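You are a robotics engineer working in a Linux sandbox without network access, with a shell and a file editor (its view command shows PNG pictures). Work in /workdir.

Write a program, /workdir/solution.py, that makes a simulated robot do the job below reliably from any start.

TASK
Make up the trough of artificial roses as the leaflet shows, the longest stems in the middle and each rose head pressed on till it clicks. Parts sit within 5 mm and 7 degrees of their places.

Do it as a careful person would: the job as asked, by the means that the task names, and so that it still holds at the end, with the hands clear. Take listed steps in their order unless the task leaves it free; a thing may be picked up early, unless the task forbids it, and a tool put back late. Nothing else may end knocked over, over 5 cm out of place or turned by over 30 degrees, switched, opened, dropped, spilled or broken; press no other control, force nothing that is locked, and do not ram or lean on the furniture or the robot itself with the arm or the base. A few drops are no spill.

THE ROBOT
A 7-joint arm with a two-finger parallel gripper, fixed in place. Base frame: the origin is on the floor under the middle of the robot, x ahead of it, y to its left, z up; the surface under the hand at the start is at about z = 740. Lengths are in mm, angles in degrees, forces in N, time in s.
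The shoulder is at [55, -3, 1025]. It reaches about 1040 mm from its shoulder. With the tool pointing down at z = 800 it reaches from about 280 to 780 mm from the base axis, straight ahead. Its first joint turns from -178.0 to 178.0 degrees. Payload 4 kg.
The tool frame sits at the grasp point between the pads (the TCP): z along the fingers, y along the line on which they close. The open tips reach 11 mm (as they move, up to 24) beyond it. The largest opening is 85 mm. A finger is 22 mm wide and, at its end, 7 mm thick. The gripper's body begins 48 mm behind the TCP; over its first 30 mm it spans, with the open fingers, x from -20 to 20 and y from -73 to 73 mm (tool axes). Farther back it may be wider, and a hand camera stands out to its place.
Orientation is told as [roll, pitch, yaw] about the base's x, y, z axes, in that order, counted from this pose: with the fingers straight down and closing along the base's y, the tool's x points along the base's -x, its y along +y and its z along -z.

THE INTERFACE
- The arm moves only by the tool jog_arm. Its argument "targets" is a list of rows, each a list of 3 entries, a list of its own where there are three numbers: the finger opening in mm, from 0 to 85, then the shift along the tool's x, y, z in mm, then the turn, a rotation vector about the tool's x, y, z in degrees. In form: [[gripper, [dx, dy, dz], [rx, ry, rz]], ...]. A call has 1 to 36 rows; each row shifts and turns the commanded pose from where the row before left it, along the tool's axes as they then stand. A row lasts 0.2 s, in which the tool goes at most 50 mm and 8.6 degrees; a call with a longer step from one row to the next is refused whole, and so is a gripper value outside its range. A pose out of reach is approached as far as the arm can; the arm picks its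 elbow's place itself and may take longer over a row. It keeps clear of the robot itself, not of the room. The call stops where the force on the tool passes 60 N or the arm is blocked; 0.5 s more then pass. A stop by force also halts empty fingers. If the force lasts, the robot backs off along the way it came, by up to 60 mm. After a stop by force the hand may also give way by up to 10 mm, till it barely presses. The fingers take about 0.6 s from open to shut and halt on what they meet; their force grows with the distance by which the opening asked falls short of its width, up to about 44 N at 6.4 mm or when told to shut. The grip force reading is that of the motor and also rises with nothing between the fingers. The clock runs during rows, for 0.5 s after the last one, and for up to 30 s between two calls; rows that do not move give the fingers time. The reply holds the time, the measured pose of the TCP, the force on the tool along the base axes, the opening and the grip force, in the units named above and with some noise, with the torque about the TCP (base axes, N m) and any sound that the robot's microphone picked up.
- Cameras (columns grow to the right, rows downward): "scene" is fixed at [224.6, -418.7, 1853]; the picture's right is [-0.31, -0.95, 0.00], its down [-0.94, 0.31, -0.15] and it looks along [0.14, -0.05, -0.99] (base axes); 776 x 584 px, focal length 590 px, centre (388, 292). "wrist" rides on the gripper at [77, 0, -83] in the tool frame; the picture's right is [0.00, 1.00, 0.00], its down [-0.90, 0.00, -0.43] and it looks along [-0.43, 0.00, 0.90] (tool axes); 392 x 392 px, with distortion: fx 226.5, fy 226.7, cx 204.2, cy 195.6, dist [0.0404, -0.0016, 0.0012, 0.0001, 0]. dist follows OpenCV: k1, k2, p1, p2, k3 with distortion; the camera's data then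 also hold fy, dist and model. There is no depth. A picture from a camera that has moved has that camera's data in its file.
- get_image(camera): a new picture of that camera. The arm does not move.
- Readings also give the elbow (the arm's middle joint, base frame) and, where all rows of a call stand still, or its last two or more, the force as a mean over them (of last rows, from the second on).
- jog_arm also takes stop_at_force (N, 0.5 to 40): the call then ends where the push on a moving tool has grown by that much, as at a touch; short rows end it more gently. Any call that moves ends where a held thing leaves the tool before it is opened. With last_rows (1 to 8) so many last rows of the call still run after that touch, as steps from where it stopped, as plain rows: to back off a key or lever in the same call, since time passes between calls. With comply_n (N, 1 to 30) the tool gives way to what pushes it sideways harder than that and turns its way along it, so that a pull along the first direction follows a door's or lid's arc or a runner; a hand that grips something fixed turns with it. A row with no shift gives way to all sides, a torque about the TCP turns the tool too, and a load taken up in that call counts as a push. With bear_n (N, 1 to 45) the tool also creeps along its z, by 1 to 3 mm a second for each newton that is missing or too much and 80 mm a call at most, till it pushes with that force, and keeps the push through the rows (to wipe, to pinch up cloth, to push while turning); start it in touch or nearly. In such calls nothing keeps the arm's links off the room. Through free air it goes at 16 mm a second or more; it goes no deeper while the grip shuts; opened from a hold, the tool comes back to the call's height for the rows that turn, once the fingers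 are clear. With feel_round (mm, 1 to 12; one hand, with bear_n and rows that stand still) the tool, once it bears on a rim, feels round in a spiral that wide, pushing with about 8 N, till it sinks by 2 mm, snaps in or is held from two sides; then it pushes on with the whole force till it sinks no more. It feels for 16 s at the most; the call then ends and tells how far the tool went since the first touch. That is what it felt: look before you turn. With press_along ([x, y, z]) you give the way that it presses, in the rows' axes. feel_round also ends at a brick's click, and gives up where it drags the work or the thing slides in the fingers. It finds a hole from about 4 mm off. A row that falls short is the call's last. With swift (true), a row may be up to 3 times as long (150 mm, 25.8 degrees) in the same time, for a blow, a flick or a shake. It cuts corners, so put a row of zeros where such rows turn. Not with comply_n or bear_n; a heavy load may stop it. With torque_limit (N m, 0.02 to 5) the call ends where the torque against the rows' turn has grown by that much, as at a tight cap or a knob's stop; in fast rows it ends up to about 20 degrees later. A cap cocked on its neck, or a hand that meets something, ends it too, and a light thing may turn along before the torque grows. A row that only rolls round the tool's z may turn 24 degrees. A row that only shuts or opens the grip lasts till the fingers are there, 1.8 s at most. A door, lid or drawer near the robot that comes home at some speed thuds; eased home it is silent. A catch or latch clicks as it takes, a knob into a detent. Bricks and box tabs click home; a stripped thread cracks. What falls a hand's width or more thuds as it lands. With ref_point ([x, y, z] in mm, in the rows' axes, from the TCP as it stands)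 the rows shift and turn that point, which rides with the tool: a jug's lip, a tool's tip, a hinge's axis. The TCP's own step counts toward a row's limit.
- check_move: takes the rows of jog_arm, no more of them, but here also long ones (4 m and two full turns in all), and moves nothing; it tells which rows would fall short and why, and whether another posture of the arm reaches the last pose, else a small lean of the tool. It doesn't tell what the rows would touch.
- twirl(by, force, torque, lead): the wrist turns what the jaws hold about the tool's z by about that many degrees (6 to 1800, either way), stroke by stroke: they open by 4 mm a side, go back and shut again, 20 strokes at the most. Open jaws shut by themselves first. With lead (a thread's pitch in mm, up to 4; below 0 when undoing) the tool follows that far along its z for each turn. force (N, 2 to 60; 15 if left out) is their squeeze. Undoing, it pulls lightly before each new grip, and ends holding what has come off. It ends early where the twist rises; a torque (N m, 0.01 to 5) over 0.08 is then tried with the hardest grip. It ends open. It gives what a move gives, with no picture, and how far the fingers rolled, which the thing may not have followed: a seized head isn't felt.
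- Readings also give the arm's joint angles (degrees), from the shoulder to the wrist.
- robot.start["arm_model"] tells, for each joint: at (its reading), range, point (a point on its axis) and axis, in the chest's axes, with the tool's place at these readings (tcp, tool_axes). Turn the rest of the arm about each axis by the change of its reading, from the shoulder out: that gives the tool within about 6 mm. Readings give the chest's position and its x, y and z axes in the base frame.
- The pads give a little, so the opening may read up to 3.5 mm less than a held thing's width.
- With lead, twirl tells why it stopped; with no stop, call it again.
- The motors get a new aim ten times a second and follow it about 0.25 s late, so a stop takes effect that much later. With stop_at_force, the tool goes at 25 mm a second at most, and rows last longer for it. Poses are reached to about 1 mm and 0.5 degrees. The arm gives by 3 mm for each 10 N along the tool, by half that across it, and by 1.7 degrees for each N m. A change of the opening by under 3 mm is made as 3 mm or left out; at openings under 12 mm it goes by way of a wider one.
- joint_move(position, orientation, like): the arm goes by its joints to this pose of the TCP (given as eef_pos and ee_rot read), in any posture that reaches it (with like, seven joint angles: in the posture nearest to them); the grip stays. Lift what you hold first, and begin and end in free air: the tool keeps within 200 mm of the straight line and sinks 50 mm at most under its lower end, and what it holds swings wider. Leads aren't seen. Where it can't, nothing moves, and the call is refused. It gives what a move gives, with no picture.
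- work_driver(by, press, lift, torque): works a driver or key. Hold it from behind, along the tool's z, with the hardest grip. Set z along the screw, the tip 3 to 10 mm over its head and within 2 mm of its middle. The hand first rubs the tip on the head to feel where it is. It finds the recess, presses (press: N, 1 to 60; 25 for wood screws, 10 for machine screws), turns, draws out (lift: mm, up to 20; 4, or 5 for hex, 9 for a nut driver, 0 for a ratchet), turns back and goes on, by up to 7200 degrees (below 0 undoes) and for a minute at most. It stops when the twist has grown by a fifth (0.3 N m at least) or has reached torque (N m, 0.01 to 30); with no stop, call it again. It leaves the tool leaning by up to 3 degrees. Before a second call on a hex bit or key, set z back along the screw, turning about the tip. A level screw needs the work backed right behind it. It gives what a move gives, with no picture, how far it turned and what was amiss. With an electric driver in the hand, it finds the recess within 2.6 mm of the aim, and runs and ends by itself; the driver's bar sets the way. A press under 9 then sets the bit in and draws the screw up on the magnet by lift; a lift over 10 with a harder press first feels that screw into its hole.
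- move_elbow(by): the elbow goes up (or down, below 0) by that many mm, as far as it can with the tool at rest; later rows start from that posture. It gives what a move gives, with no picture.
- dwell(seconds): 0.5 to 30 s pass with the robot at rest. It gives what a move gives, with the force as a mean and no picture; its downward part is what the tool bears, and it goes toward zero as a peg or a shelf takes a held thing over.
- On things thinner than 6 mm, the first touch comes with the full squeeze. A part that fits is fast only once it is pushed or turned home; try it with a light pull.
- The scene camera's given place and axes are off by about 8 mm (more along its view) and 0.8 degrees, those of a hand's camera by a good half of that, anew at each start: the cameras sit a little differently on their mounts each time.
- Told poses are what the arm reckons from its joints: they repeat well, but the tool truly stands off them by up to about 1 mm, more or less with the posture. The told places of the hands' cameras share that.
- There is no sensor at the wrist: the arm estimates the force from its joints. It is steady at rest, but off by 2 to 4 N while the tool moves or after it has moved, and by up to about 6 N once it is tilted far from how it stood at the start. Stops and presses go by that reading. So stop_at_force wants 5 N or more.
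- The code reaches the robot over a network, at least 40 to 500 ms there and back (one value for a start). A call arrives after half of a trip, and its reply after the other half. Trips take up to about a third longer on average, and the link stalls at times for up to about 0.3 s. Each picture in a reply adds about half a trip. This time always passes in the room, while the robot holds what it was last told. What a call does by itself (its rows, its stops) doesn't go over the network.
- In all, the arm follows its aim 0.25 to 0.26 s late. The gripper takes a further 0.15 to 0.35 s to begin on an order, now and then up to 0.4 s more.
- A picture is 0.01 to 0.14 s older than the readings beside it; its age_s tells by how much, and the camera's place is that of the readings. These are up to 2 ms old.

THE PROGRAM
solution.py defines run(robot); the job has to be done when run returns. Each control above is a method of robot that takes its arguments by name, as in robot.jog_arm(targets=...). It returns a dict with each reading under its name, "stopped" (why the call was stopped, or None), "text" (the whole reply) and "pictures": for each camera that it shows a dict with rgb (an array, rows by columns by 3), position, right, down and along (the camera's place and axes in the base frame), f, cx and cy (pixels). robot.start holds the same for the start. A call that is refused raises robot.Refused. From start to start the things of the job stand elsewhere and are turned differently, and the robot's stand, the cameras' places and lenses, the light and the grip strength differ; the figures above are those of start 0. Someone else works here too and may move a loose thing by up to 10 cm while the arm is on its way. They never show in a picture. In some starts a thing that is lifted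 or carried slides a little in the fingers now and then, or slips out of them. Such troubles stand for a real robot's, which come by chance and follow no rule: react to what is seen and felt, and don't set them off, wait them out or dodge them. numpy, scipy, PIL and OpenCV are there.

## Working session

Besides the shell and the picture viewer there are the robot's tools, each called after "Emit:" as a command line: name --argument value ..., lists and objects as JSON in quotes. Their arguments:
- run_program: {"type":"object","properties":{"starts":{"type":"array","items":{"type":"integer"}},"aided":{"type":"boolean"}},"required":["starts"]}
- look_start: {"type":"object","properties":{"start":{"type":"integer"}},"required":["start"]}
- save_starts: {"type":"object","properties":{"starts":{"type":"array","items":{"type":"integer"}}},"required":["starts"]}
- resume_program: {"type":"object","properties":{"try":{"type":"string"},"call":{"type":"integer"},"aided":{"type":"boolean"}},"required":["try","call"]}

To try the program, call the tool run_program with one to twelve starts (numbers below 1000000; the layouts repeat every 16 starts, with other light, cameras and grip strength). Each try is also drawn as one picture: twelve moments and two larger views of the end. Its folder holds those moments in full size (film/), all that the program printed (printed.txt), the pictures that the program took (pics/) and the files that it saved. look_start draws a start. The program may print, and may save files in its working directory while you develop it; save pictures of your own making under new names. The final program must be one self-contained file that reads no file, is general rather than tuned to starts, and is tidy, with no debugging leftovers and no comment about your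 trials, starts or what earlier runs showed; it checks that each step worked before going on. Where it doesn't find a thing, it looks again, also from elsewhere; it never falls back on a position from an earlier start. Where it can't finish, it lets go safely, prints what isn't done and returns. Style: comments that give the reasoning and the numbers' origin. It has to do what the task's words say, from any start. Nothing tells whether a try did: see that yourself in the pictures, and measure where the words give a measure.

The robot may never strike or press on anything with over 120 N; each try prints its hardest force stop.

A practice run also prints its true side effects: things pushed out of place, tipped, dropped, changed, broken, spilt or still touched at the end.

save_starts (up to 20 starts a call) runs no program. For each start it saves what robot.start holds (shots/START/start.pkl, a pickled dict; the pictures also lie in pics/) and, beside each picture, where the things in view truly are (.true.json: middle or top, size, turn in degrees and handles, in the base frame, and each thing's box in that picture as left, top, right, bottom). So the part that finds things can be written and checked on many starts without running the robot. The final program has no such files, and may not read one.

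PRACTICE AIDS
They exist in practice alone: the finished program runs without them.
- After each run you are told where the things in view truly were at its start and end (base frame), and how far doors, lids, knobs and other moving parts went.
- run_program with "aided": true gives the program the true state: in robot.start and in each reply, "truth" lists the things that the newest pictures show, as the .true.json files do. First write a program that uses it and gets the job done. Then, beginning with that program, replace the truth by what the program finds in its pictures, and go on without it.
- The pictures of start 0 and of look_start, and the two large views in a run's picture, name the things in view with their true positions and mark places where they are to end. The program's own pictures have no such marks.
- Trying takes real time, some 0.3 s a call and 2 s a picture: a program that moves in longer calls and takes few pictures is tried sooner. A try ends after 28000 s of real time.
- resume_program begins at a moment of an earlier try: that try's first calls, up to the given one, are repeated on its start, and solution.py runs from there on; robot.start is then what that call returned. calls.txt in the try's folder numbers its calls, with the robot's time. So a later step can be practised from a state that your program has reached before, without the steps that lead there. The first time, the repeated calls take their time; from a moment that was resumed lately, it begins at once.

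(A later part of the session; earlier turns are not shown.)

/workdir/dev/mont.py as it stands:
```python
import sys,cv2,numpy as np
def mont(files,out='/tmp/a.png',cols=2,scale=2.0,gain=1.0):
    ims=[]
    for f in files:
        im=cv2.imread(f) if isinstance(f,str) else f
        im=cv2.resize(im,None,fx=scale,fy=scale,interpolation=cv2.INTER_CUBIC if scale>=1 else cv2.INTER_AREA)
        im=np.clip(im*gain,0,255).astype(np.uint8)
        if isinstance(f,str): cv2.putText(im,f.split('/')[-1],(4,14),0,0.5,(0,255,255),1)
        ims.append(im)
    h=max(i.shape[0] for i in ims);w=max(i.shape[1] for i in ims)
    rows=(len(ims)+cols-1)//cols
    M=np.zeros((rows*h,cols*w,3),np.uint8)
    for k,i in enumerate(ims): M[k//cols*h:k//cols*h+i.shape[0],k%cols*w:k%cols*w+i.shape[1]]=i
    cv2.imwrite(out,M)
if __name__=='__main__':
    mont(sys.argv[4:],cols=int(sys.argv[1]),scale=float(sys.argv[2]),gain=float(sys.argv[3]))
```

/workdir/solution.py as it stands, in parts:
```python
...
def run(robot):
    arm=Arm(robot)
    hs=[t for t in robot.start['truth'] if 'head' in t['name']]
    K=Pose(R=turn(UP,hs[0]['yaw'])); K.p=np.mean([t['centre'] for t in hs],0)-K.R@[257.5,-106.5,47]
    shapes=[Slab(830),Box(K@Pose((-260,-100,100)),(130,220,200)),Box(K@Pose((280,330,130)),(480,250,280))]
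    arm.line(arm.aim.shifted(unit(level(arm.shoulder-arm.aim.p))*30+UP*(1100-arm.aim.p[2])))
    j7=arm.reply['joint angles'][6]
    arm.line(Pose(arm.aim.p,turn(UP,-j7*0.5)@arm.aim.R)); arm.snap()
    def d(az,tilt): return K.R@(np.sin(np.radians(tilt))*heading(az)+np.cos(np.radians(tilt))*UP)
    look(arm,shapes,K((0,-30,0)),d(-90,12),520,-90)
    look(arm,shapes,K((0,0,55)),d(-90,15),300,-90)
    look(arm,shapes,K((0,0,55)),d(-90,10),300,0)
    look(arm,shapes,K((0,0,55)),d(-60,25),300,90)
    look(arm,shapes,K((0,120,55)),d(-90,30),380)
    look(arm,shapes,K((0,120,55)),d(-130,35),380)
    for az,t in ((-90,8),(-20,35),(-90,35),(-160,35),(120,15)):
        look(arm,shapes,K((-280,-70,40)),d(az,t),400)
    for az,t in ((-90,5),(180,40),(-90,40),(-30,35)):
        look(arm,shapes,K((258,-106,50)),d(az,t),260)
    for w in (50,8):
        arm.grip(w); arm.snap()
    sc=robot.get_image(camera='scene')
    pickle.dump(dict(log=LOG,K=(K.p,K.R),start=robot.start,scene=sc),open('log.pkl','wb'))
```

Emit:
run_program --starts '[4,12]' --aided true

```text
start 4: the program ran to its end; ended at 65 s after 40 calls; force stops 0; side effects: none; picture: runs/007_start4/film.png
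truly, at the start (base frame, mm): moss block middle [368.0, -354.0, 774.0], turned -44.0 degrees; moss block middle [640.0, -504.0, 770.0], turned 101.0 degrees; short stem middle [565.0, -77.0, 815.0], turned -135.0 degrees; medium stem middle [621.0, -131.0, 831.0], turned -135.0 degrees; long stem middle [751.0, -266.0, 758.0], turned -116.0 degrees; long stem middle [568.0, -184.0, 846.0], turned -135.0 degrees; medium stem middle [707.0, -220.0, 767.0], turned -14.0 degrees; short stem middle [491.0, -143.0, 764.0], turned 22.0 degrees; yellow rose head middle [254.0, -495.0, 787.0], turned -135.0 degrees; pink rose head middle [258.0, -605.0, 787.0], turned -135.0 degrees; white rose head middle [198.0, -438.0, 787.0], turned -135.0 degrees; white rose head middle [201.0, -548.0, 787.0], turned -135.0 degrees; pink rose head middle [145.0, -491.0, 787.0], turned -135.0 degrees; yellow rose head middle [311.0, -552.0, 787.0], turned -135.0 degrees
truly, at the end (base frame, mm): moss block middle [368.0, -354.0, 774.0], turned -44.0 degrees; moss block middle [640.0, -504.0, 770.0], turned 101.0 degrees; short stem middle [565.0, -77.0, 815.0], turned -135.0 degrees; medium stem middle [621.0, -131.0, 831.0], turned -135.0 degrees; long stem middle [751.0, -266.0, 758.0], turned -116.0 degrees; long stem middle [568.0, -184.0, 846.0], turned -135.0 degrees; medium stem middle [707.0, -220.0, 767.0], turned -14.0 degrees; short stem middle [491.0, -143.0, 764.0], turned 22.0 degrees; yellow rose head middle [254.0, -495.0, 787.0], turned -135.0 degrees; pink rose head middle [258.0, -605.0, 787.0], turned -135.0 degrees; white rose head middle [198.0, -438.0, 787.0], turned -135.0 degrees; white rose head middle [201.0, -548.0, 787.0], turned -135.0 degrees;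 pink rose head middle [145.0, -491.0, 787.0], turned -135.0 degrees; yellow rose head middle [311.0, -552.0, 787.0], turned -135.0 degrees; flower trough middle [486.0, -415.0, 772.0], turned -135.0 degrees; flower kit board middle [449.0, -378.0, 758.0], turned -135.0 degrees
  0.08] track [-0.3 -0.3  0.5] j [-86.7, 14.9, -3.6, 79.1, 1.0, 86.3, -48.9] roll -48.0 t 3.6
   mount [ 77.61   0.43 -83.59] [ 0.01  0.01 -0.  ] track [-0.1  0.8 -0.4] j [-49.6, 13.5, -24.9, 73.2, 13.1, 83.8, -95.1] roll -90.0 t 6.9
   mount [ 77.4    0.45 -83.99] [ 0.   -0.04  0.02] track [ 0.2  0.  -0.3] j [-48.2, 24.1, -22.3, 89.9, 20.1, 54.9, -101.8] roll -92.0 t 9.0
   mount [ 77.01   0.33 -83.42] [-0.05  0.09  0.02] track [-0.4 -0.1  0.5] j [-63.8, 20.2, -26.7, 96.3, 12.9, 52.7, -12.2] roll -1.0 t 14.2
   mount [ 76.87   0.12 -83.54] [-0.08  0.05 -0.  ] track [-0.2 -0.2  0.6] j [-92.2, 17.6, -30.8, 120.5, -42.3, 23.1, 68.9] roll 83.0 t 18.7
   mount [ 76.45   0.26 -83.53] [-0.01 -0.02  0.14] track [-0.6  0.3  1. ] j [-81.6, 15.8, -28.5, 108.6, -20.5, 23.5, 79.3] roll 95.0 t 21.1
   mount [ 76.27  -0.14 -83.61] [-0.06  0.06  0.11] track [-0.4 -0.1  0.3] j [-47.3, 26.4, -19.3, 79.6, 20.4, 54.6, 80.9] roll 90.0 t 24.0
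   mount [ 76.13   0.09 -83.36] [ 0.04 -0.08  0.05] track [-0.1  0.3  0.8] j [-34.3, 32.3, -26.1, 57.0, 14.6, 86.3, 87.3] roll 97.0 t 26.1
   mount [ 76.92  -0.38 -83.76] [-0.07  0.11 -0.08] track [-0.6  0.1  1. ] j [-88.6, 13.9, -34.1, 126.6, -69.6, 38.7, 87.1] roll 92.0 t 30.5
   mount [ 76.59  -0.47 -83.54] [-0.01  0.03 -0.01] track [ 0.6 -0.4  1.3] j [-56.9, 3.0, -45.8, 115.7, 2.3, 30.9, 85.9] roll 90.0 t 34.8
   mount [ 7.585e+01  1.000e-02 -8.409e+01] [-0.04  0.13  0.  ] track [-0.5  0.7 -0.3] j [-1.7, 48.3, -24.3, 38.6, 36.3, 99.6, 32.7] roll 39.0 t 37.8
   mount [ 7.646e+01  1.000e-02 -8.313e+01] [-0.1   0.11 -0.07] track [-0.3 -0.9  0.7] j [-17.6, 47.7, -19.1, 30.0, 19.8, 100.3, -21.0] roll -16.0 t 41.0
   mount [ 76.95   0.7  -83.51] [-0.    0.1  -0.02] track [ 0.2 -0.2  0.7] j [-73.9, 21.1, -4.1, 98.2, 1.1, 53.0, -20.8] roll -18.0 t 45.8
   mount [ 76.24   0.42 -83.2 ] [-0.04  0.04  0.09] track [-0.6 -0.   0.9] j [-45.8, 23.3, -3.0, 114.3, 55.0, 46.3, -15.0] roll -15.0 t 50.3
   mount [ 76.89  -0.29 -83.86] [-0.09  0.03 -0.1 ] track [-1.2  0.3  0.5] j [-87.9, 12.5, -3.4, 124.5, -61.1, 23.2, -50.8] roll -49.0 t 57.4
   mount [ 77.24   0.24 -83.61] [-0.02 -0.04  0.02] track [-0.6 -0.   1.7] j [-89.4, 35.2, 3.3, 79.2, -27.7, 71.5, -45.7] roll -47.0 t 60.7
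   mount [ 77.08   0.12 -83.47] [ 0.01  0.06 -0.03] track [-0.6 -0.1  1.7] j [-89.2, 35.5, 3.4, 78.6, -27.4, 72.1, -46.2] roll -47.0 t 62.6
   mount [ 77.02   0.28 -83.58] [ 0.03 -0.01  0.03] track [-0.6 -0.1  1.7] j [-89.2, 35.4, 3.4, 78.6, -27.4, 72.1, -46.2] roll -47.0 t 64.5

start 12: the program ran to its end; ended at 73 s after 40 calls; force stops 0; side effects: none; picture: runs/007_start12/film.png
truly, at the start (base frame, mm): moss block middle [566.0, -464.0, 770.0], turned -131.0 degrees; moss block middle [377.0, -582.0, 774.0], turned -135.0 degrees; short stem middle [459.0, -112.0, 815.0], turned -135.0 degrees; medium stem middle [515.0, -167.0, 831.0], turned -135.0 degrees; long stem middle [665.0, -261.0, 758.0], turned -91.0 degrees; long stem middle [549.0, -236.0, 783.0], turned 103.0 degrees; medium stem middle [637.0, -170.0, 754.0], turned -85.0 degrees; short stem middle [379.0, -217.0, 765.0], turned 73.0 degrees; yellow rose head middle [148.0, -530.0, 787.0], turned -135.0 degrees; pink rose head middle [152.0, -640.0, 787.0], turned -135.0 degrees; white rose head middle [92.0, -474.0, 787.0], turned -135.0 degrees; white rose head middle [95.0, -583.0, 787.0], turned -135.0 degrees; pink rose head middle [39.0, -527.0, 787.0], turned -135.0 degrees; yellow rose head middle [205.0, -587.0, 787.0], turned -135.0 degrees; flower trough middle [380.0, -450.0, 772.0], turned -135.0 degrees; flower kit board middle [343.0, -414.0, 758.0], turned -135.0 degrees
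truly, at the end (base frame, mm): moss block middle [566.0, -464.0, 770.0], turned -131.0 degrees; moss block middle [377.0, -582.0, 774.0], turned -135.0 degrees; short stem middle [459.0, -112.0, 815.0], turned -135.0 degrees; medium stem middle [515.0, -167.0, 831.0], turned -135.0 degrees; long stem middle [665.0, -261.0, 758.0], turned -91.0 degrees; long stem middle [549.0, -236.0, 783.0], turned 103.0 degrees; medium stem middle [637.0, -170.0, 754.0], turned -85.0 degrees; short stem middle [379.0, -217.0, 765.0], turned 73.0 degrees; yellow rose head middle [148.0, -530.0, 787.0], turned -135.0 degrees; pink rose head middle [152.0, -640.0, 787.0], turned -135.0 degrees; white rose head middle [92.0, -474.0, 787.0], turned -135.0 degrees; white rose head middle [95.0, -583.0, 787.0], turned -135.0 degrees; pink rose head middle [39.0, -527.0, 787.0], turned -135.0 degrees; yellow rose head middle [205.0, -587.0, 787.0], turned -135.0 degrees; flower trough middle [380.0, -450.0, 772.0], turned -135.0 degrees; flower kit board middle [343.0, -414.0, 758.0], turned -135.0 degrees
[ 77.04  -0.39 -83.54] [ 0.03 -0.03 -0.1 ] track [0.4 0.1 0. ] j [-84.5, 14.4, -6.2, 80.0, 1.6, 85.9, -51.8] roll -50.0 t 4.3
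   mount [ 7.609e+01  2.000e-02 -8.419e+01] [ 0.34 -0.34 -0.23] track [ 0.3 -0.3 -0.6] j [-58.3, 7.2, -15.1, 79.1, 5.7, 82.4, -92.0] roll -90.0 t 7.7
   mount [ 77.33  -0.4  -83.7 ] [ 0.08 -0.12 -0.06] track [ 0.9  0.2 -0.8] j [-57.2, 18.0, -15.6, 96.9, 11.2, 51.5, -98.4] roll -93.0 t 10.4
   mount [ 78.     0.25 -83.4 ] [ 0.13 -0.12  0.08] track [ 0.1  0.1 -0.5] j [-82.9, 15.9, -34.0, 103.4, 10.8, 50.0, -15.4] roll -3.0 t 14.2
   mount [ 77.09   0.81 -83.03] [0.01 0.03 0.01] track [0.6 0.4 0. ] j [-109.5, 18.5, -28.6, 118.9, -43.2, 34.9, 85.3] roll 95.0 t 20.3
   mount [ 76.8    0.32 -82.98] [0.12 0.08 0.06] track [0.3 0.  0.2] j [-95.1, 12.5, -27.1, 107.7, -18.0, 34.1, 87.4] roll 97.0 t 23.2
   mount [ 76.58   0.32 -83.56] [ 0.16 -0.06  0.02] track [ 0.3 -0.  -0. ] j [-67.7, 15.9, -25.3, 98.6, 14.4, 39.5, 80.4] roll 92.0 t 26.1
   mount [ 76.2    0.73 -83.47] [ 0.18 -0.14 -0.03] track [0.8 0.3 0.3] j [-55.7, 18.5, -35.1, 79.7, 10.5, 77.1, 81.4] roll 92.0 t 28.8
   mount [ 76.97  -0.17 -83.21] [ 0.06 -0.02 -0.19] track [ 0.3 -0.7 -0.3] j [-92.1, 6.3, -14.8, 129.8, -61.4, 53.4, 79.6] roll 80.0 t 33.6
   mount [ 76.3   -0.09 -83.51] [-0.02 -0.06  0.09] track [ 0.7 -0.2  0.1] j [-66.6, -9.3, -33.5, 121.0, -22.0, 43.8, 134.3] roll 122.0 t 39.5
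   mount [ 76.64   0.43 -83.46] [0.08 0.03 0.04] track [ 0.5 -0.3 -0.4] j [-6.5, 41.5, -11.4, 48.6, 19.7, 101.2, 75.3] roll 79.0 t 45.0
   mount [ 77.09   0.68 -83.64] [ 0.03  0.19 -0.1 ] track [-0.4 -0.4 -0.1] j [-36.7, 41.0, -9.4, 43.9, -7.3, 100.1, 57.3] roll 60.0 t 48.2
   mount [ 77.2    0.09 -83.28] [ 0.09  0.01 -0.07] track [-0.7  0.7 -0.5] j [-83.6, 26.3, 16.0, 91.2, -16.5, 59.2, 60.5] roll 53.0 t 53.0
   mount [ 77.03   0.66 -83.26] [ 0.1  -0.08  0.04] track [ 0.1 -0.1 -0.3] j [-55.1, 20.9, 17.8, 111.7, 21.1, 28.6, 65.6] roll 55.0 t 56.7
   mount [ 77.08  -1.09 -82.74] [ 0.04  0.03 -0.08] track [-1.1  0.2 -0.1] j [-99.5, 17.5, 12.0, 131.5, -80.0, 38.3, 43.1] roll 42.0 t 64.4
   mount [ 77.53  -0.96 -83.42] [ 0.07 -0.11 -0.03] track [-0.9  0.1 -0.7] j [-105.4, 38.4, 12.3, 87.3, -47.2, 68.3, 45.5] roll 40.0 t 67.2
   mount [ 77.26  -0.38 -83.13] [ 0.03 -0.09 -0.08] track [-0.4 -0.  -0.9] j [-105.3, 38.4, 12.3, 87.4, -47.3, 68.2, 45.6] roll 40.0 t 69.5
   mount [ 77.25  -0.32 -83.05] [ 0.04 -0.08 -0.08] track [-0.4 -0.  -0.8] j [-105.3, 38.4, 12.3, 87.4, -47.3, 68.2, 45.6] roll 40.0 t 71.8
```

```bash
cd /workdir; ls runs; cat runs/*_start4/printed.txt
```

```text
002_start13
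004_start0
005_start0
006_start1
007_start12
007_start4
   mount [ 77.24   0.45 -83.63] [ 0.02 -0.07  0.08] track [-0.3 -0.3  0.5] j [-86.7, 14.9, -3.6, 79.1, 1.0, 86.3, -48.9] roll -48.0 t 3.6
   mount [ 77.61   0.43 -83.59] [ 0.01  0.01 -0.  ] track [-0.1  0.8 -0.4] j [-49.6, 13.5, -24.9, 73.2, 13.1, 83.8, -95.1] roll -90.0 t 6.9
   mount [ 77.4    0.45 -83.99] [ 0.   -0.04  0.02] track [ 0.2  0.  -0.3] j [-48.2, 24.1, -22.3, 89.9, 20.1, 54.9, -101.8] roll -92.0 t 9.0
   mount [ 77.01   0.33 -83.42] [-0.05  0.09  0.02] track [-0.4 -0.1  0.5] j [-63.8, 20.2, -26.7, 96.3, 12.9, 52.7, -12.2] roll -1.0 t 14.2
   mount [ 76.87   0.12 -83.54] [-0.08  0.05 -0.  ] track [-0.2 -0.2  0.6] j [-92.2, 17.6, -30.8, 120.5, -42.3, 23.1, 68.9] roll 83.0 t 18.7
   mount [ 76.45   0.26 -83.53] [-0.01 -0.02  0.14] track [-0.6  0.3  1. ] j [-81.6, 15.8, -28.5, 108.6, -20.5, 23.5, 79.3] roll 95.0 t 21.1
   mount [ 76.27  -0.14 -83.61] [-0.06  0.06  0.11] track [-0.4 -0.1  0.3] j [-47.3, 26.4, -19.3, 79.6, 20.4, 54.6, 80.9] roll 90.0 t 24.0
   mount [ 76.13   0.09 -83.36] [ 0.04 -0.08  0.05] track [-0.1  0.3  0.8] j [-34.3, 32.3, -26.1, 57.0, 14.6, 86.3, 87.3] roll 97.0 t 26.1
   mount [ 76.92  -0.38 -83.76] [-0.07  0.11 -0.08] track [-0.6  0.1  1. ] j [-88.6, 13.9, -34.1, 126.6, -69.6, 38.7, 87.1] roll 92.0 t 30.5
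   mount [ 76.59  -0.47 -83.54] [-0.01  0.03 -0.01] track [ 0.6 -0.4  1.3] j [-56.9, 3.0, -45.8, 115.7, 2.3, 30.9, 85.9] roll 90.0 t 34.8
   mount [ 7.585e+01  1.000e-02 -8.409e+01] [-0.04  0.13  0.  ] track [-0.5  0.7 -0.3] j [-1.7, 48.3, -24.3, 38.6, 36.3, 99.6, 32.7] roll 39.0 t 37.8
   mount [ 7.646e+01  1.000e-02 -8.313e+01] [-0.1   0.11 -0.07] track [-0.3 -0.9  0.7] j [-17.6, 47.7, -19.1, 30.0, 19.8, 100.3, -21.0] roll -16.0 t 41.0
   mount [ 76.95   0.7  -83.51] [-0.    0.1  -0.02] track [ 0.2 -0.2  0.7] j [-73.9, 21.1, -4.1, 98.2, 1.1, 53.0, -20.8] roll -18.0 t 45.8
   mount [ 76.24   0.42 -83.2 ] [-0.04  0.04  0.09] track [-0.6 -0.   0.9] j [-45.8, 23.3, -3.0, 114.3, 55.0, 46.3, -15.0] roll -15.0 t 50.3
   mount [ 76.89  -0.29 -83.86] [-0.09  0.03 -0.1 ] track [-1.2  0.3  0.5] j [-87.9, 12.5, -3.4, 124.5, -61.1, 23.2, -50.8] roll -49.0 t 57.4
   mount [ 77.24   0.24 -83.61] [-0.02 -0.04  0.02] track [-0.6 -0.   1.7] j [-89.4, 35.2, 3.3, 79.2, -27.7, 71.5, -45.7] roll -47.0 t 60.7
   mount [ 77.08   0.12 -83.47] [ 0.01  0.06 -0.03] track [-0.6 -0.1  1.7] j [-89.2, 35.5, 3.4, 78.6, -27.4, 72.1, -46.2] roll -47.0 t 62.6
   mount [ 77.02   0.28 -83.58] [ 0.03 -0.01  0.03] track [-0.6 -0.1  1.7] j [-89.2, 35.4, 3.4, 78.6, -27.4, 72.1, -46.2] roll -47.0 t 64.5
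```

```bash
cd /workdir; sed -i "s/^    print('   mount'.*$//" solution.py; sed -i "s/^    sc=robot.get_image(camera='scene')/    arm.grip(85); arm._take(robot.dwell(seconds=2)); arm.snap(); sc=robot.get_image(camera='scene')/" solution.py; python3 dev/mont.py 5 0.9 1.2 $(ls runs/007_start12/pics/*wrist.png | tail -n +3| head -15)
```

```text
(no output)
```

View /tmp/a.png

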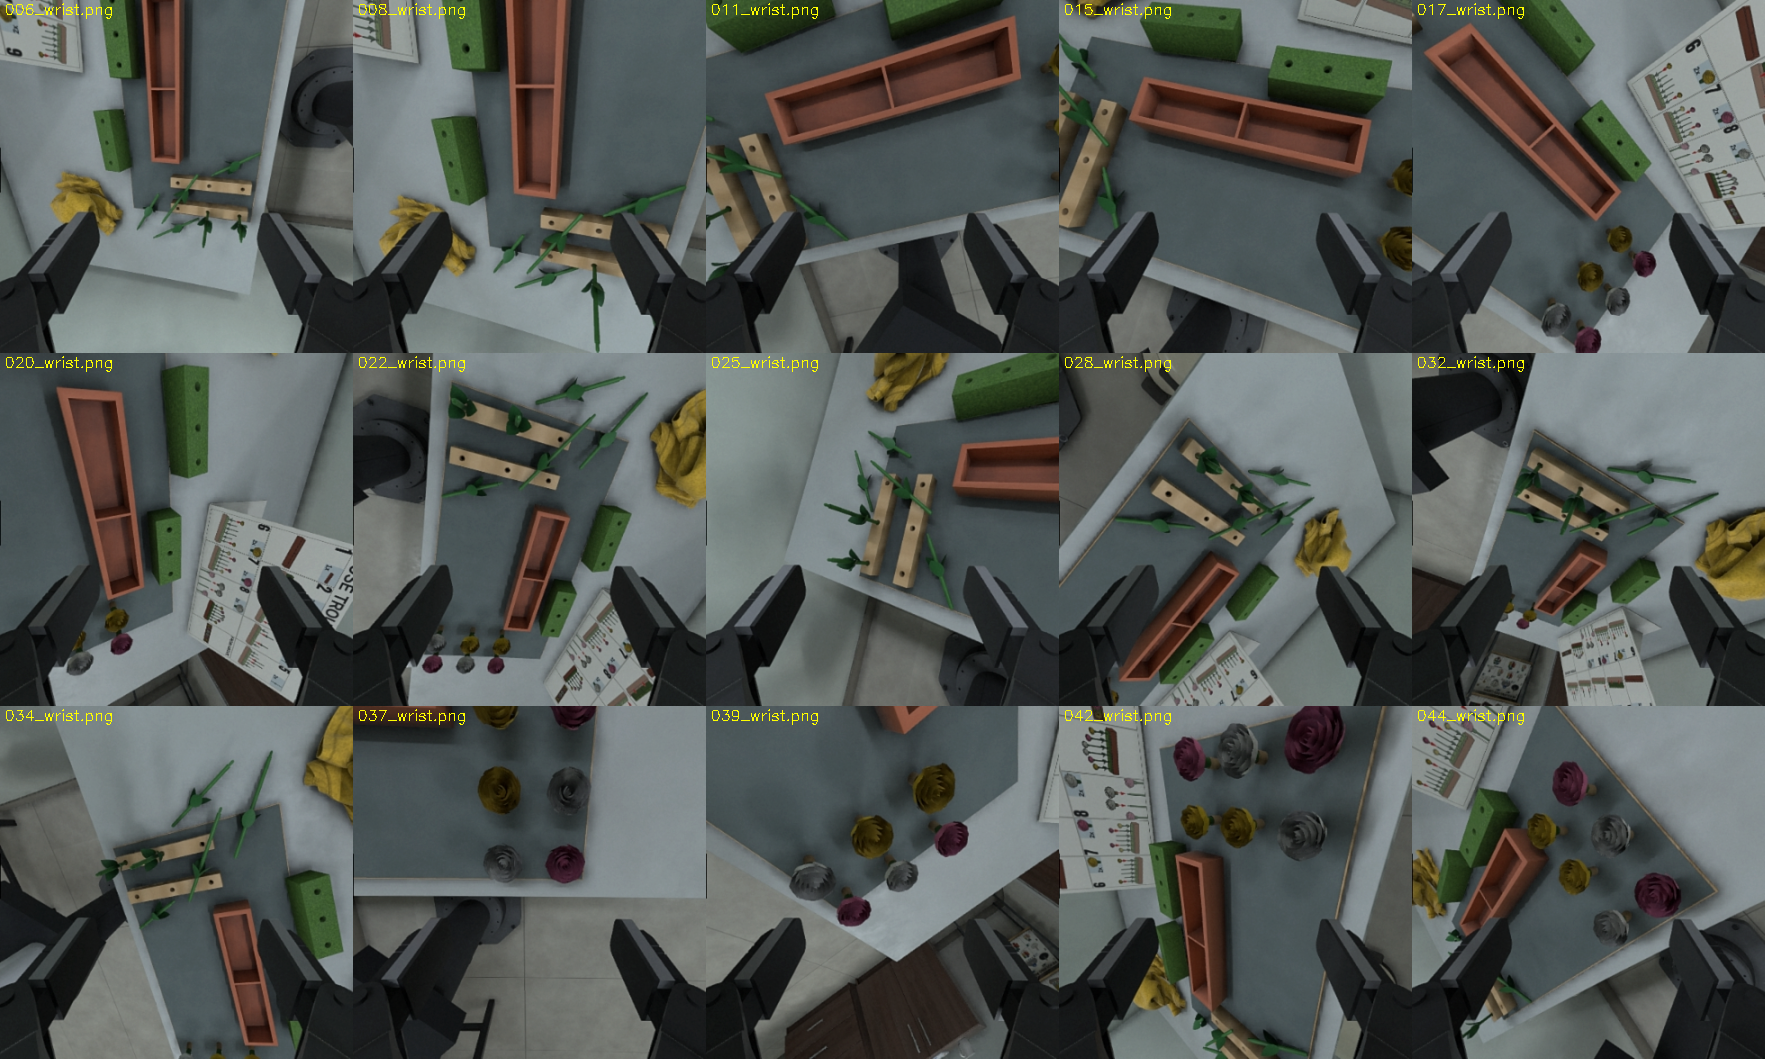

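Emit:
run_program --starts '[7,8,13,21,10,27]' --aided true

```text
start 7: the program ran to its end; ended at 58 s after 43 calls; force stops 0; side effects: none; picture: runs/008_start7/film.png
truly, at the start (base frame, mm): moss block middle [244.0, -385.0, 774.0], turned -114.0 degrees; moss block middle [377.0, -582.0, 774.0], turned -135.0 degrees; short stem middle [459.0, -113.0, 815.0], turned -135.0 degrees; medium stem middle [515.0, -167.0, 831.0], turned -135.0 degrees; long stem middle [519.0, -279.0, 845.0], turned -135.0 degrees; long stem middle [462.0, -219.0, 846.0], turned -135.0 degrees; medium stem middle [571.0, -223.0, 831.0], turned -135.0 degrees; short stem middle [406.0, -166.0, 815.0], turned -135.0 degrees; yellow rose head middle [148.0, -530.0, 787.0], turned -135.0 degrees; pink rose head middle [152.0, -640.0, 787.0], turned -135.0 degrees; white rose head middle [92.0, -474.0, 787.0], turned -135.0 degrees; white rose head middle [95.0, -583.0, 787.0], turned -135.0 degrees; pink rose head middle [39.0, -527.0, 787.0], turned -135.0 degrees; yellow rose head middle [205.0, -587.0, 787.0], turned -135.0 degrees; flower trough middle [380.0, -451.0, 772.0], turned -135.0 degrees; flower kit board middle [343.0, -414.0, 758.0], turned -135.0 degrees
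truly, at the end (base frame, mm): moss block middle [244.0, -385.0, 774.0], turned -114.0 degrees; moss block middle [377.0, -582.0, 774.0], turned -135.0 degrees; short stem middle [459.0, -113.0, 815.0], turned -135.0 degrees; medium stem middle [515.0, -167.0, 831.0], turned -135.0 degrees; long stem middle [519.0, -279.0, 845.0], turned -135.0 degrees; long stem middle [462.0, -219.0, 846.0], turned -135.0 degrees; medium stem middle [571.0, -223.0, 831.0], turned -135.0 degrees; short stem middle [406.0, -166.0, 815.0], turned -135.0 degrees; yellow rose head middle [148.0, -530.0, 787.0], turned -135.0 degrees; pink rose head middle [152.0, -640.0, 787.0], turned -135.0 degrees; white rose head middle [92.0, -474.0, 787.0], turned -135.0 degrees; white rose head middle [95.0, -583.0, 787.0], turned -135.0 degrees; pink rose head middle [39.0, -527.0, 787.0], turned -135.0 degrees; yellow rose head middle [205.0, -587.0, 787.0], turned -135.0 degrees; flower trough middle [380.0, -451.0, 772.0], turned -135.0 degrees; flower kit board middle [343.0, -414.0, 758.0], turned -135.0 degrees

start 8: the program ran to its end; ended at 57 s after 41 calls; force stops 0; side effects: none; picture: runs/008_start8/film.png
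truly, at the start (base frame, mm): moss block middle [409.0, -344.0, 774.0], turned -150.0 degrees; moss block middle [447.0, -582.0, 774.0], turned -135.0 degrees; short stem middle [530.0, -113.0, 815.0], turned -135.0 degrees; medium stem middle [585.0, -167.0, 831.0], turned -135.0 degrees; long stem middle [717.0, -339.0, 764.0], turned 69.0 degrees; long stem middle [532.0, -219.0, 846.0], turned -135.0 degrees; medium stem middle [693.0, -235.0, 767.0], turned -20.0 degrees; short stem middle [477.0, -166.0, 815.0], turned -135.0 degrees; yellow rose head middle [219.0, -530.0, 787.0], turned -135.0 degrees; pink rose head middle [223.0, -640.0, 787.0], turned -135.0 degrees; white rose head middle [163.0, -474.0, 787.0], turned -135.0 degrees; white rose head middle [166.0, -583.0, 787.0], turned -135.0 degrees; pink rose head middle [109.0, -527.0, 787.0], turned -135.0 degrees; yellow rose head middle [276.0, -587.0, 787.0], turned -135.0 degrees; flower kit board middle [414.0, -414.0, 758.0], turned -135.0 degrees
truly, at the end (base frame, mm): moss block middle [409.0, -344.0, 774.0], turned -150.0 degrees; moss block middle [447.0, -582.0, 774.0], turned -135.0 degrees; short stem middle [530.0, -113.0, 815.0], turned -135.0 degrees; medium stem middle [585.0, -167.0, 831.0], turned -135.0 degrees; long stem middle [717.0, -339.0, 764.0], turned 69.0 degrees; long stem middle [532.0, -219.0, 846.0], turned -135.0 degrees; medium stem middle [693.0, -235.0, 767.0], turned -20.0 degrees; short stem middle [477.0, -166.0, 815.0], turned -135.0 degrees; yellow rose head middle [219.0, -530.0, 787.0], turned -135.0 degrees; pink rose head middle [223.0, -640.0, 787.0], turned -135.0 degrees; white rose head middle [163.0, -474.0, 787.0], turned -135.0 degrees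; white rose head middle [166.0, -583.0, 787.0], turned -135.0 degrees; pink rose head middle [109.0, -527.0, 787.0], turned -135.0 degrees; yellow rose head middle [276.0, -587.0, 787.0], turned -135.0 degrees; flower trough middle [450.0, -451.0, 772.0], turned -135.0 degrees; flower kit board middle [414.0, -414.0, 758.0], turned -135.0 degrees

start 13: the program ran to its end; ended at 64 s after 44 calls; force stops 0; side effects: none; picture: runs/008_start13/film.png
truly, at the start (base frame, mm): moss block middle [368.0, -241.0, 774.0], turned 54.0 degrees; moss block middle [602.0, -536.0, 765.0], turned -154.0 degrees; short stem middle [530.0, -42.0, 815.0], turned -135.0 degrees; medium stem middle [585.0, -96.0, 831.0], turned -135.0 degrees; long stem middle [720.0, -228.0, 764.0], turned 104.0 degrees; long stem middle [532.0, -149.0, 846.0], turned -135.0 degrees; medium stem middle [691.0, -161.0, 767.0], turned -140.0 degrees; short stem middle [477.0, -95.0, 815.0], turned -135.0 degrees; yellow rose head middle [219.0, -460.0, 787.0], turned -135.0 degrees; pink rose head middle [223.0, -569.0, 787.0], turned -135.0 degrees; white rose head middle [163.0, -403.0, 787.0], turned -135.0 degrees; white rose head middle [166.0, -513.0, 787.0], turned -135.0 degrees; pink rose head middle [110.0, -456.0, 787.0], turned -135.0 degrees; yellow rose head middle [276.0, -516.0, 787.0], turned -135.0 degrees; flower trough middle [450.0, -380.0, 772.0], turned -135.0 degrees; flower kit board middle [414.0, -343.0, 758.0], turned -135.0 degrees
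truly, at the end (base frame, mm): moss block middle [368.0, -241.0, 774.0], turned 54.0 degrees; moss block middle [602.0, -536.0, 765.0], turned -154.0 degrees; short stem middle [530.0, -42.0, 815.0], turned -135.0 degrees; medium stem middle [585.0, -96.0, 831.0], turned -135.0 degrees; long stem middle [720.0, -228.0, 764.0], turned 104.0 degrees; long stem middle [532.0, -149.0, 846.0], turned -135.0 degrees; medium stem middle [691.0, -161.0, 767.0], turned -140.0 degrees; short stem middle [477.0, -95.0, 815.0], turned -135.0 degrees; yellow rose head middle [219.0, -460.0, 787.0], turned -135.0 degrees; pink rose head middle [223.0, -569.0, 787.0], turned -135.0 degrees; white rose head middle [163.0, -403.0, 787.0], turned -135.0 degrees; white rose head middle [166.0, -513.0, 787.0], turned -135.0 degrees; pink rose head middle [110.0, -456.0, 787.0], turned -135.0 degrees; yellow rose head middle [276.0, -516.0, 787.0], turned -135.0 degrees; flower trough middle [450.0, -380.0, 772.0], turned -135.0 degrees; flower kit board middle [414.0, -343.0, 758.0], turned -135.0 degrees

start 21: the program ran to its end; ended at 62 s after 43 calls; force stops 0; side effects: none; picture: runs/008_start21/film.png
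truly, at the start (base frame, mm): moss block middle [286.0, -416.0, 774.0], turned -146.0 degrees; moss block middle [377.0, -653.0, 774.0], turned -135.0 degrees; short stem middle [546.0, -131.0, 751.0], turned -42.0 degrees; medium stem middle [445.0, -111.0, 758.0], turned 160.0 degrees; long stem middle [519.0, -349.0, 845.0], turned -135.0 degrees; long stem middle [463.0, -292.0, 846.0], turned -135.0 degrees; medium stem middle [594.0, -336.0, 767.0], turned -117.0 degrees; short stem middle [372.0, -279.0, 765.0], turned -104.0 degrees; yellow rose head middle [148.0, -601.0, 787.0], turned -135.0 degrees; pink rose head middle [152.0, -711.0, 787.0], turned -135.0 degrees; white rose head middle [92.0, -544.0, 787.0], turned -135.0 degrees; white rose head middle [95.0, -654.0, 787.0], turned -135.0 degrees; pink rose head middle [39.0, -598.0, 787.0], turned -135.0 degrees; yellow rose head middle [205.0, -658.0, 787.0], turned -135.0 degrees; flower kit board middle [343.0, -484.0, 758.0], turned -135.0 degrees
truly, at the end (base frame, mm): moss block middle [286.0, -416.0, 774.0], turned -146.0 degrees; moss block middle [377.0, -653.0, 774.0], turned -135.0 degrees; short stem middle [546.0, -131.0, 751.0], turned -42.0 degrees; medium stem middle [445.0, -111.0, 758.0], turned 160.0 degrees; long stem middle [519.0, -349.0, 845.0], turned -135.0 degrees; long stem middle [463.0, -292.0, 846.0], turned -135.0 degrees; medium stem middle [594.0, -336.0, 767.0], turned -117.0 degrees; short stem middle [372.0, -279.0, 765.0], turned -104.0 degrees; yellow rose head middle [148.0, -601.0, 787.0], turned -135.0 degrees; pink rose head middle [152.0, -711.0, 787.0], turned -135.0 degrees; white rose head middle [92.0, -544.0, 787.0], turned -135.0 degrees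; white rose head middle [95.0, -654.0, 787.0], turned -135.0 degrees; pink rose head middle [39.0, -598.0, 787.0], turned -135.0 degrees; yellow rose head middle [205.0, -658.0, 787.0], turned -135.0 degrees; flower trough middle [380.0, -521.0, 772.0], turned -135.0 degrees; flower kit board middle [343.0, -484.0, 758.0], turned -135.0 degrees

start 10: the program ran to its end; ended at 57 s after 42 calls; force stops 0; side effects: none; picture: runs/008_start10/film.png
truly, at the start (base frame, mm): moss block middle [432.0, -5.0, 774.0], turned -96.0 degrees; moss block middle [628.0, -195.0, 774.0], turned -90.0 degrees; short stem middle [354.0, 195.0, 815.0], turned -90.0 degrees; medium stem middle [432.0, 196.0, 831.0], turned -90.0 degrees; long stem middle [633.0, 169.0, 764.0], turned 111.0 degrees; long stem middle [431.0, 122.0, 846.0], turned -90.0 degrees; medium stem middle [512.0, 196.0, 831.0], turned -90.0 degrees; short stem middle [354.0, 120.0, 815.0], turned -90.0 degrees; yellow rose head middle [430.0, -320.0, 787.0], turned -90.0 degrees; pink rose head middle [510.0, -395.0, 787.0], turned -90.0 degrees; white rose head middle [350.0, -320.0, 787.0], turned -90.0 degrees; white rose head middle [430.0, -395.0, 787.0], turned -90.0 degrees; pink rose head middle [350.0, -395.0, 787.0], turned -90.0 degrees; yellow rose head middle [510.0, -320.0, 787.0], turned -90.0 degrees; flower trough middle [537.0, -100.0, 772.0], turned -90.0 degrees; flower kit board middle [485.0, -100.0, 758.0], turned -90.0 degrees
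truly, at the end (base frame, mm): moss block middle [432.0, -5.0, 774.0], turned -96.0 degrees; moss block middle [628.0, -195.0, 774.0], turned -90.0 degrees; short stem middle [354.0, 195.0, 815.0], turned -90.0 degrees; medium stem middle [432.0, 196.0, 831.0], turned -90.0 degrees; long stem middle [633.0, 169.0, 764.0], turned 111.0 degrees; long stem middle [431.0, 122.0, 846.0], turned -90.0 degrees; medium stem middle [512.0, 196.0, 831.0], turned -90.0 degrees; short stem middle [354.0, 120.0, 815.0], turned -90.0 degrees; yellow rose head middle [430.0, -320.0, 787.0], turned -90.0 degrees; pink rose head middle [510.0, -395.0, 787.0], turned -90.0 degrees; white rose head middle [350.0, -320.0, 787.0], turned -90.0 degrees; white rose head middle [430.0, -395.0, 787.0], turned -90.0 degrees; pink rose head middle [350.0, -395.0, 787.0], turned -90.0 degrees; yellow rose head middle [510.0, -320.0, 787.0], turned -90.0 degrees; flower trough middle [537.0, -100.0, 772.0], turned -90.0 degrees; flower kit board middle [485.0, -100.0, 758.0], turned -90.0 degrees

start 27: the program ran to its end; ended at 70 s after 46 calls; force stops 0; side effects: none; picture: runs/008_start27/film.png
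truly, at the start (base frame, mm): moss block middle [370.0, -204.0, 774.0], turned -62.0 degrees; moss block middle [539.0, -431.0, 770.0], turned -127.0 degrees; short stem middle [459.0, -42.0, 815.0], turned -135.0 degrees; medium stem middle [515.0, -96.0, 831.0], turned -135.0 degrees; long stem middle [519.0, -208.0, 845.0], turned -135.0 degrees; long stem middle [462.0, -149.0, 846.0], turned -135.0 degrees; medium stem middle [571.0, -153.0, 831.0], turned -135.0 degrees; short stem middle [406.0, -95.0, 815.0], turned -135.0 degrees; yellow rose head middle [148.0, -460.0, 787.0], turned -135.0 degrees; pink rose head middle [152.0, -569.0, 787.0], turned -135.0 degrees; white rose head middle [92.0, -403.0, 787.0], turned -135.0 degrees; white rose head middle [95.0, -513.0, 787.0], turned -135.0 degrees; pink rose head middle [39.0, -456.0, 787.0], turned -135.0 degrees; yellow rose head middle [205.0, -516.0, 787.0], turned -135.0 degrees
truly, at the end (base frame, mm): moss block middle [370.0, -204.0, 774.0], turned -62.0 degrees; moss block middle [539.0, -431.0, 770.0], turned -127.0 degrees; short stem middle [459.0, -42.0, 815.0], turned -135.0 degrees; medium stem middle [515.0, -96.0, 831.0], turned -135.0 degrees; long stem middle [519.0, -208.0, 845.0], turned -135.0 degrees; long stem middle [462.0, -149.0, 846.0], turned -135.0 degrees; medium stem middle [571.0, -153.0, 831.0], turned -135.0 degrees; short stem middle [406.0, -95.0, 815.0], turned -135.0 degrees; yellow rose head middle [148.0, -460.0, 787.0], turned -135.0 degrees; pink rose head middle [152.0, -569.0, 787.0], turned -135.0 degrees; white rose head middle [92.0, -403.0, 787.0], turned -135.0 degrees; white rose head middle [95.0, -513.0, 787.0], turned -135.0 degrees; pink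 rose head middle [39.0, -456.0, 787.0], turned -135.0 degrees; yellow rose head middle [205.0, -516.0, 787.0], turned -135.0 degrees; flower trough middle [380.0, -380.0, 772.0], turned -135.0 degrees; flower kit board middle [343.0, -343.0, 758.0], turned -135.0 degrees
```

```bash
cd /workdir; mkdir -p data; for d in runs/007_* runs/008_*; do cp $d/log.pkl data/s${d##*start}.pkl; done; python3 - <<'E'
import pickle,numpy as np,cv2,glob,sys
sys.path.insert(0,'dev')
from mont import mont
out=[]
for s in (4,7,8,10,12,13,21,27):
    D=pickle.load(open(f'data/s{s}.pkl','rb'))
    H=np.zeros((110,360))
    gs=[]
    for L in D['log'][1:-3]:
        im=cv2.GaussianBlur(L['pic']['rgb'].astype(np.float32),(0,0),0.8)
        mx=im.max(2);mn=im.min(2)
        neutral=((mx-mn)<0.25*mx)&(mx>np.percentile(mx,70))
        g=np.median(im[neutral],0); gs.append(g)
    g=np.median(gs,0)
    print(s,g.round(),np.std(gs,0).round(), np.std(np.array(gs)/np.mean(gs,1)[:,None],0).round(3))
    for L in D['log'][1:-3]:
        im=cv2.GaussianBlur(L['pic']['rgb'].astype(np.float32),(0,0),0.8)/g
        hsv=cv2.cvtColor(im.astype(np.float32),cv2.COLOR_RGB2HSV)
        m=hsv[...,2]>0.2
        H+=np.histogram2d(hsv[...,1][m]*100,(hsv[...,0][m]+60)%360,bins=(110,360),range=((0,110),(0,360)))[0]
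    im=cv2.applyColorMap(np.clip(np.log1p(H)*36,0,255).astype(np.uint8),cv2.COLORMAP_INFERNO)
    im=cv2.resize(im,None,fx=2,fy=2,interpolation=cv2.INTER_NEAREST)
    for h in range(-60,300,30): cv2.putText(im,str(h),((h+60)*2,215),0,0.4,(255,255,255)); im[:,(h+60)*2]=90
    for t in range(0,100,20): im[t*2]=90
    out.append(im)
mont(out,cols=2,scale=1)
E
```

```text
4 [102. 111. 117.] [5. 7. 9.] [0.018 0.002 0.017]
7 [105. 116. 122.] [7. 8. 9.] [0.01  0.003 0.01 ]
8 [119. 132. 143.] [11. 13. 15.] [0.013 0.002 0.012]
10 [128. 139. 147.] [12. 14. 15.] [0.012 0.003 0.011]
12 [108. 115. 118.] [ 8.  9. 10.] [0.015 0.004 0.016]
13 [110. 127. 138.] [ 8.  9. 11.] [0.015 0.004 0.013]
21 [103. 116. 124.] [7. 8. 9.] [0.01  0.002 0.01 ]
27 [121. 138. 151.] [ 8. 10. 12.] [0.012 0.003 0.012]
```

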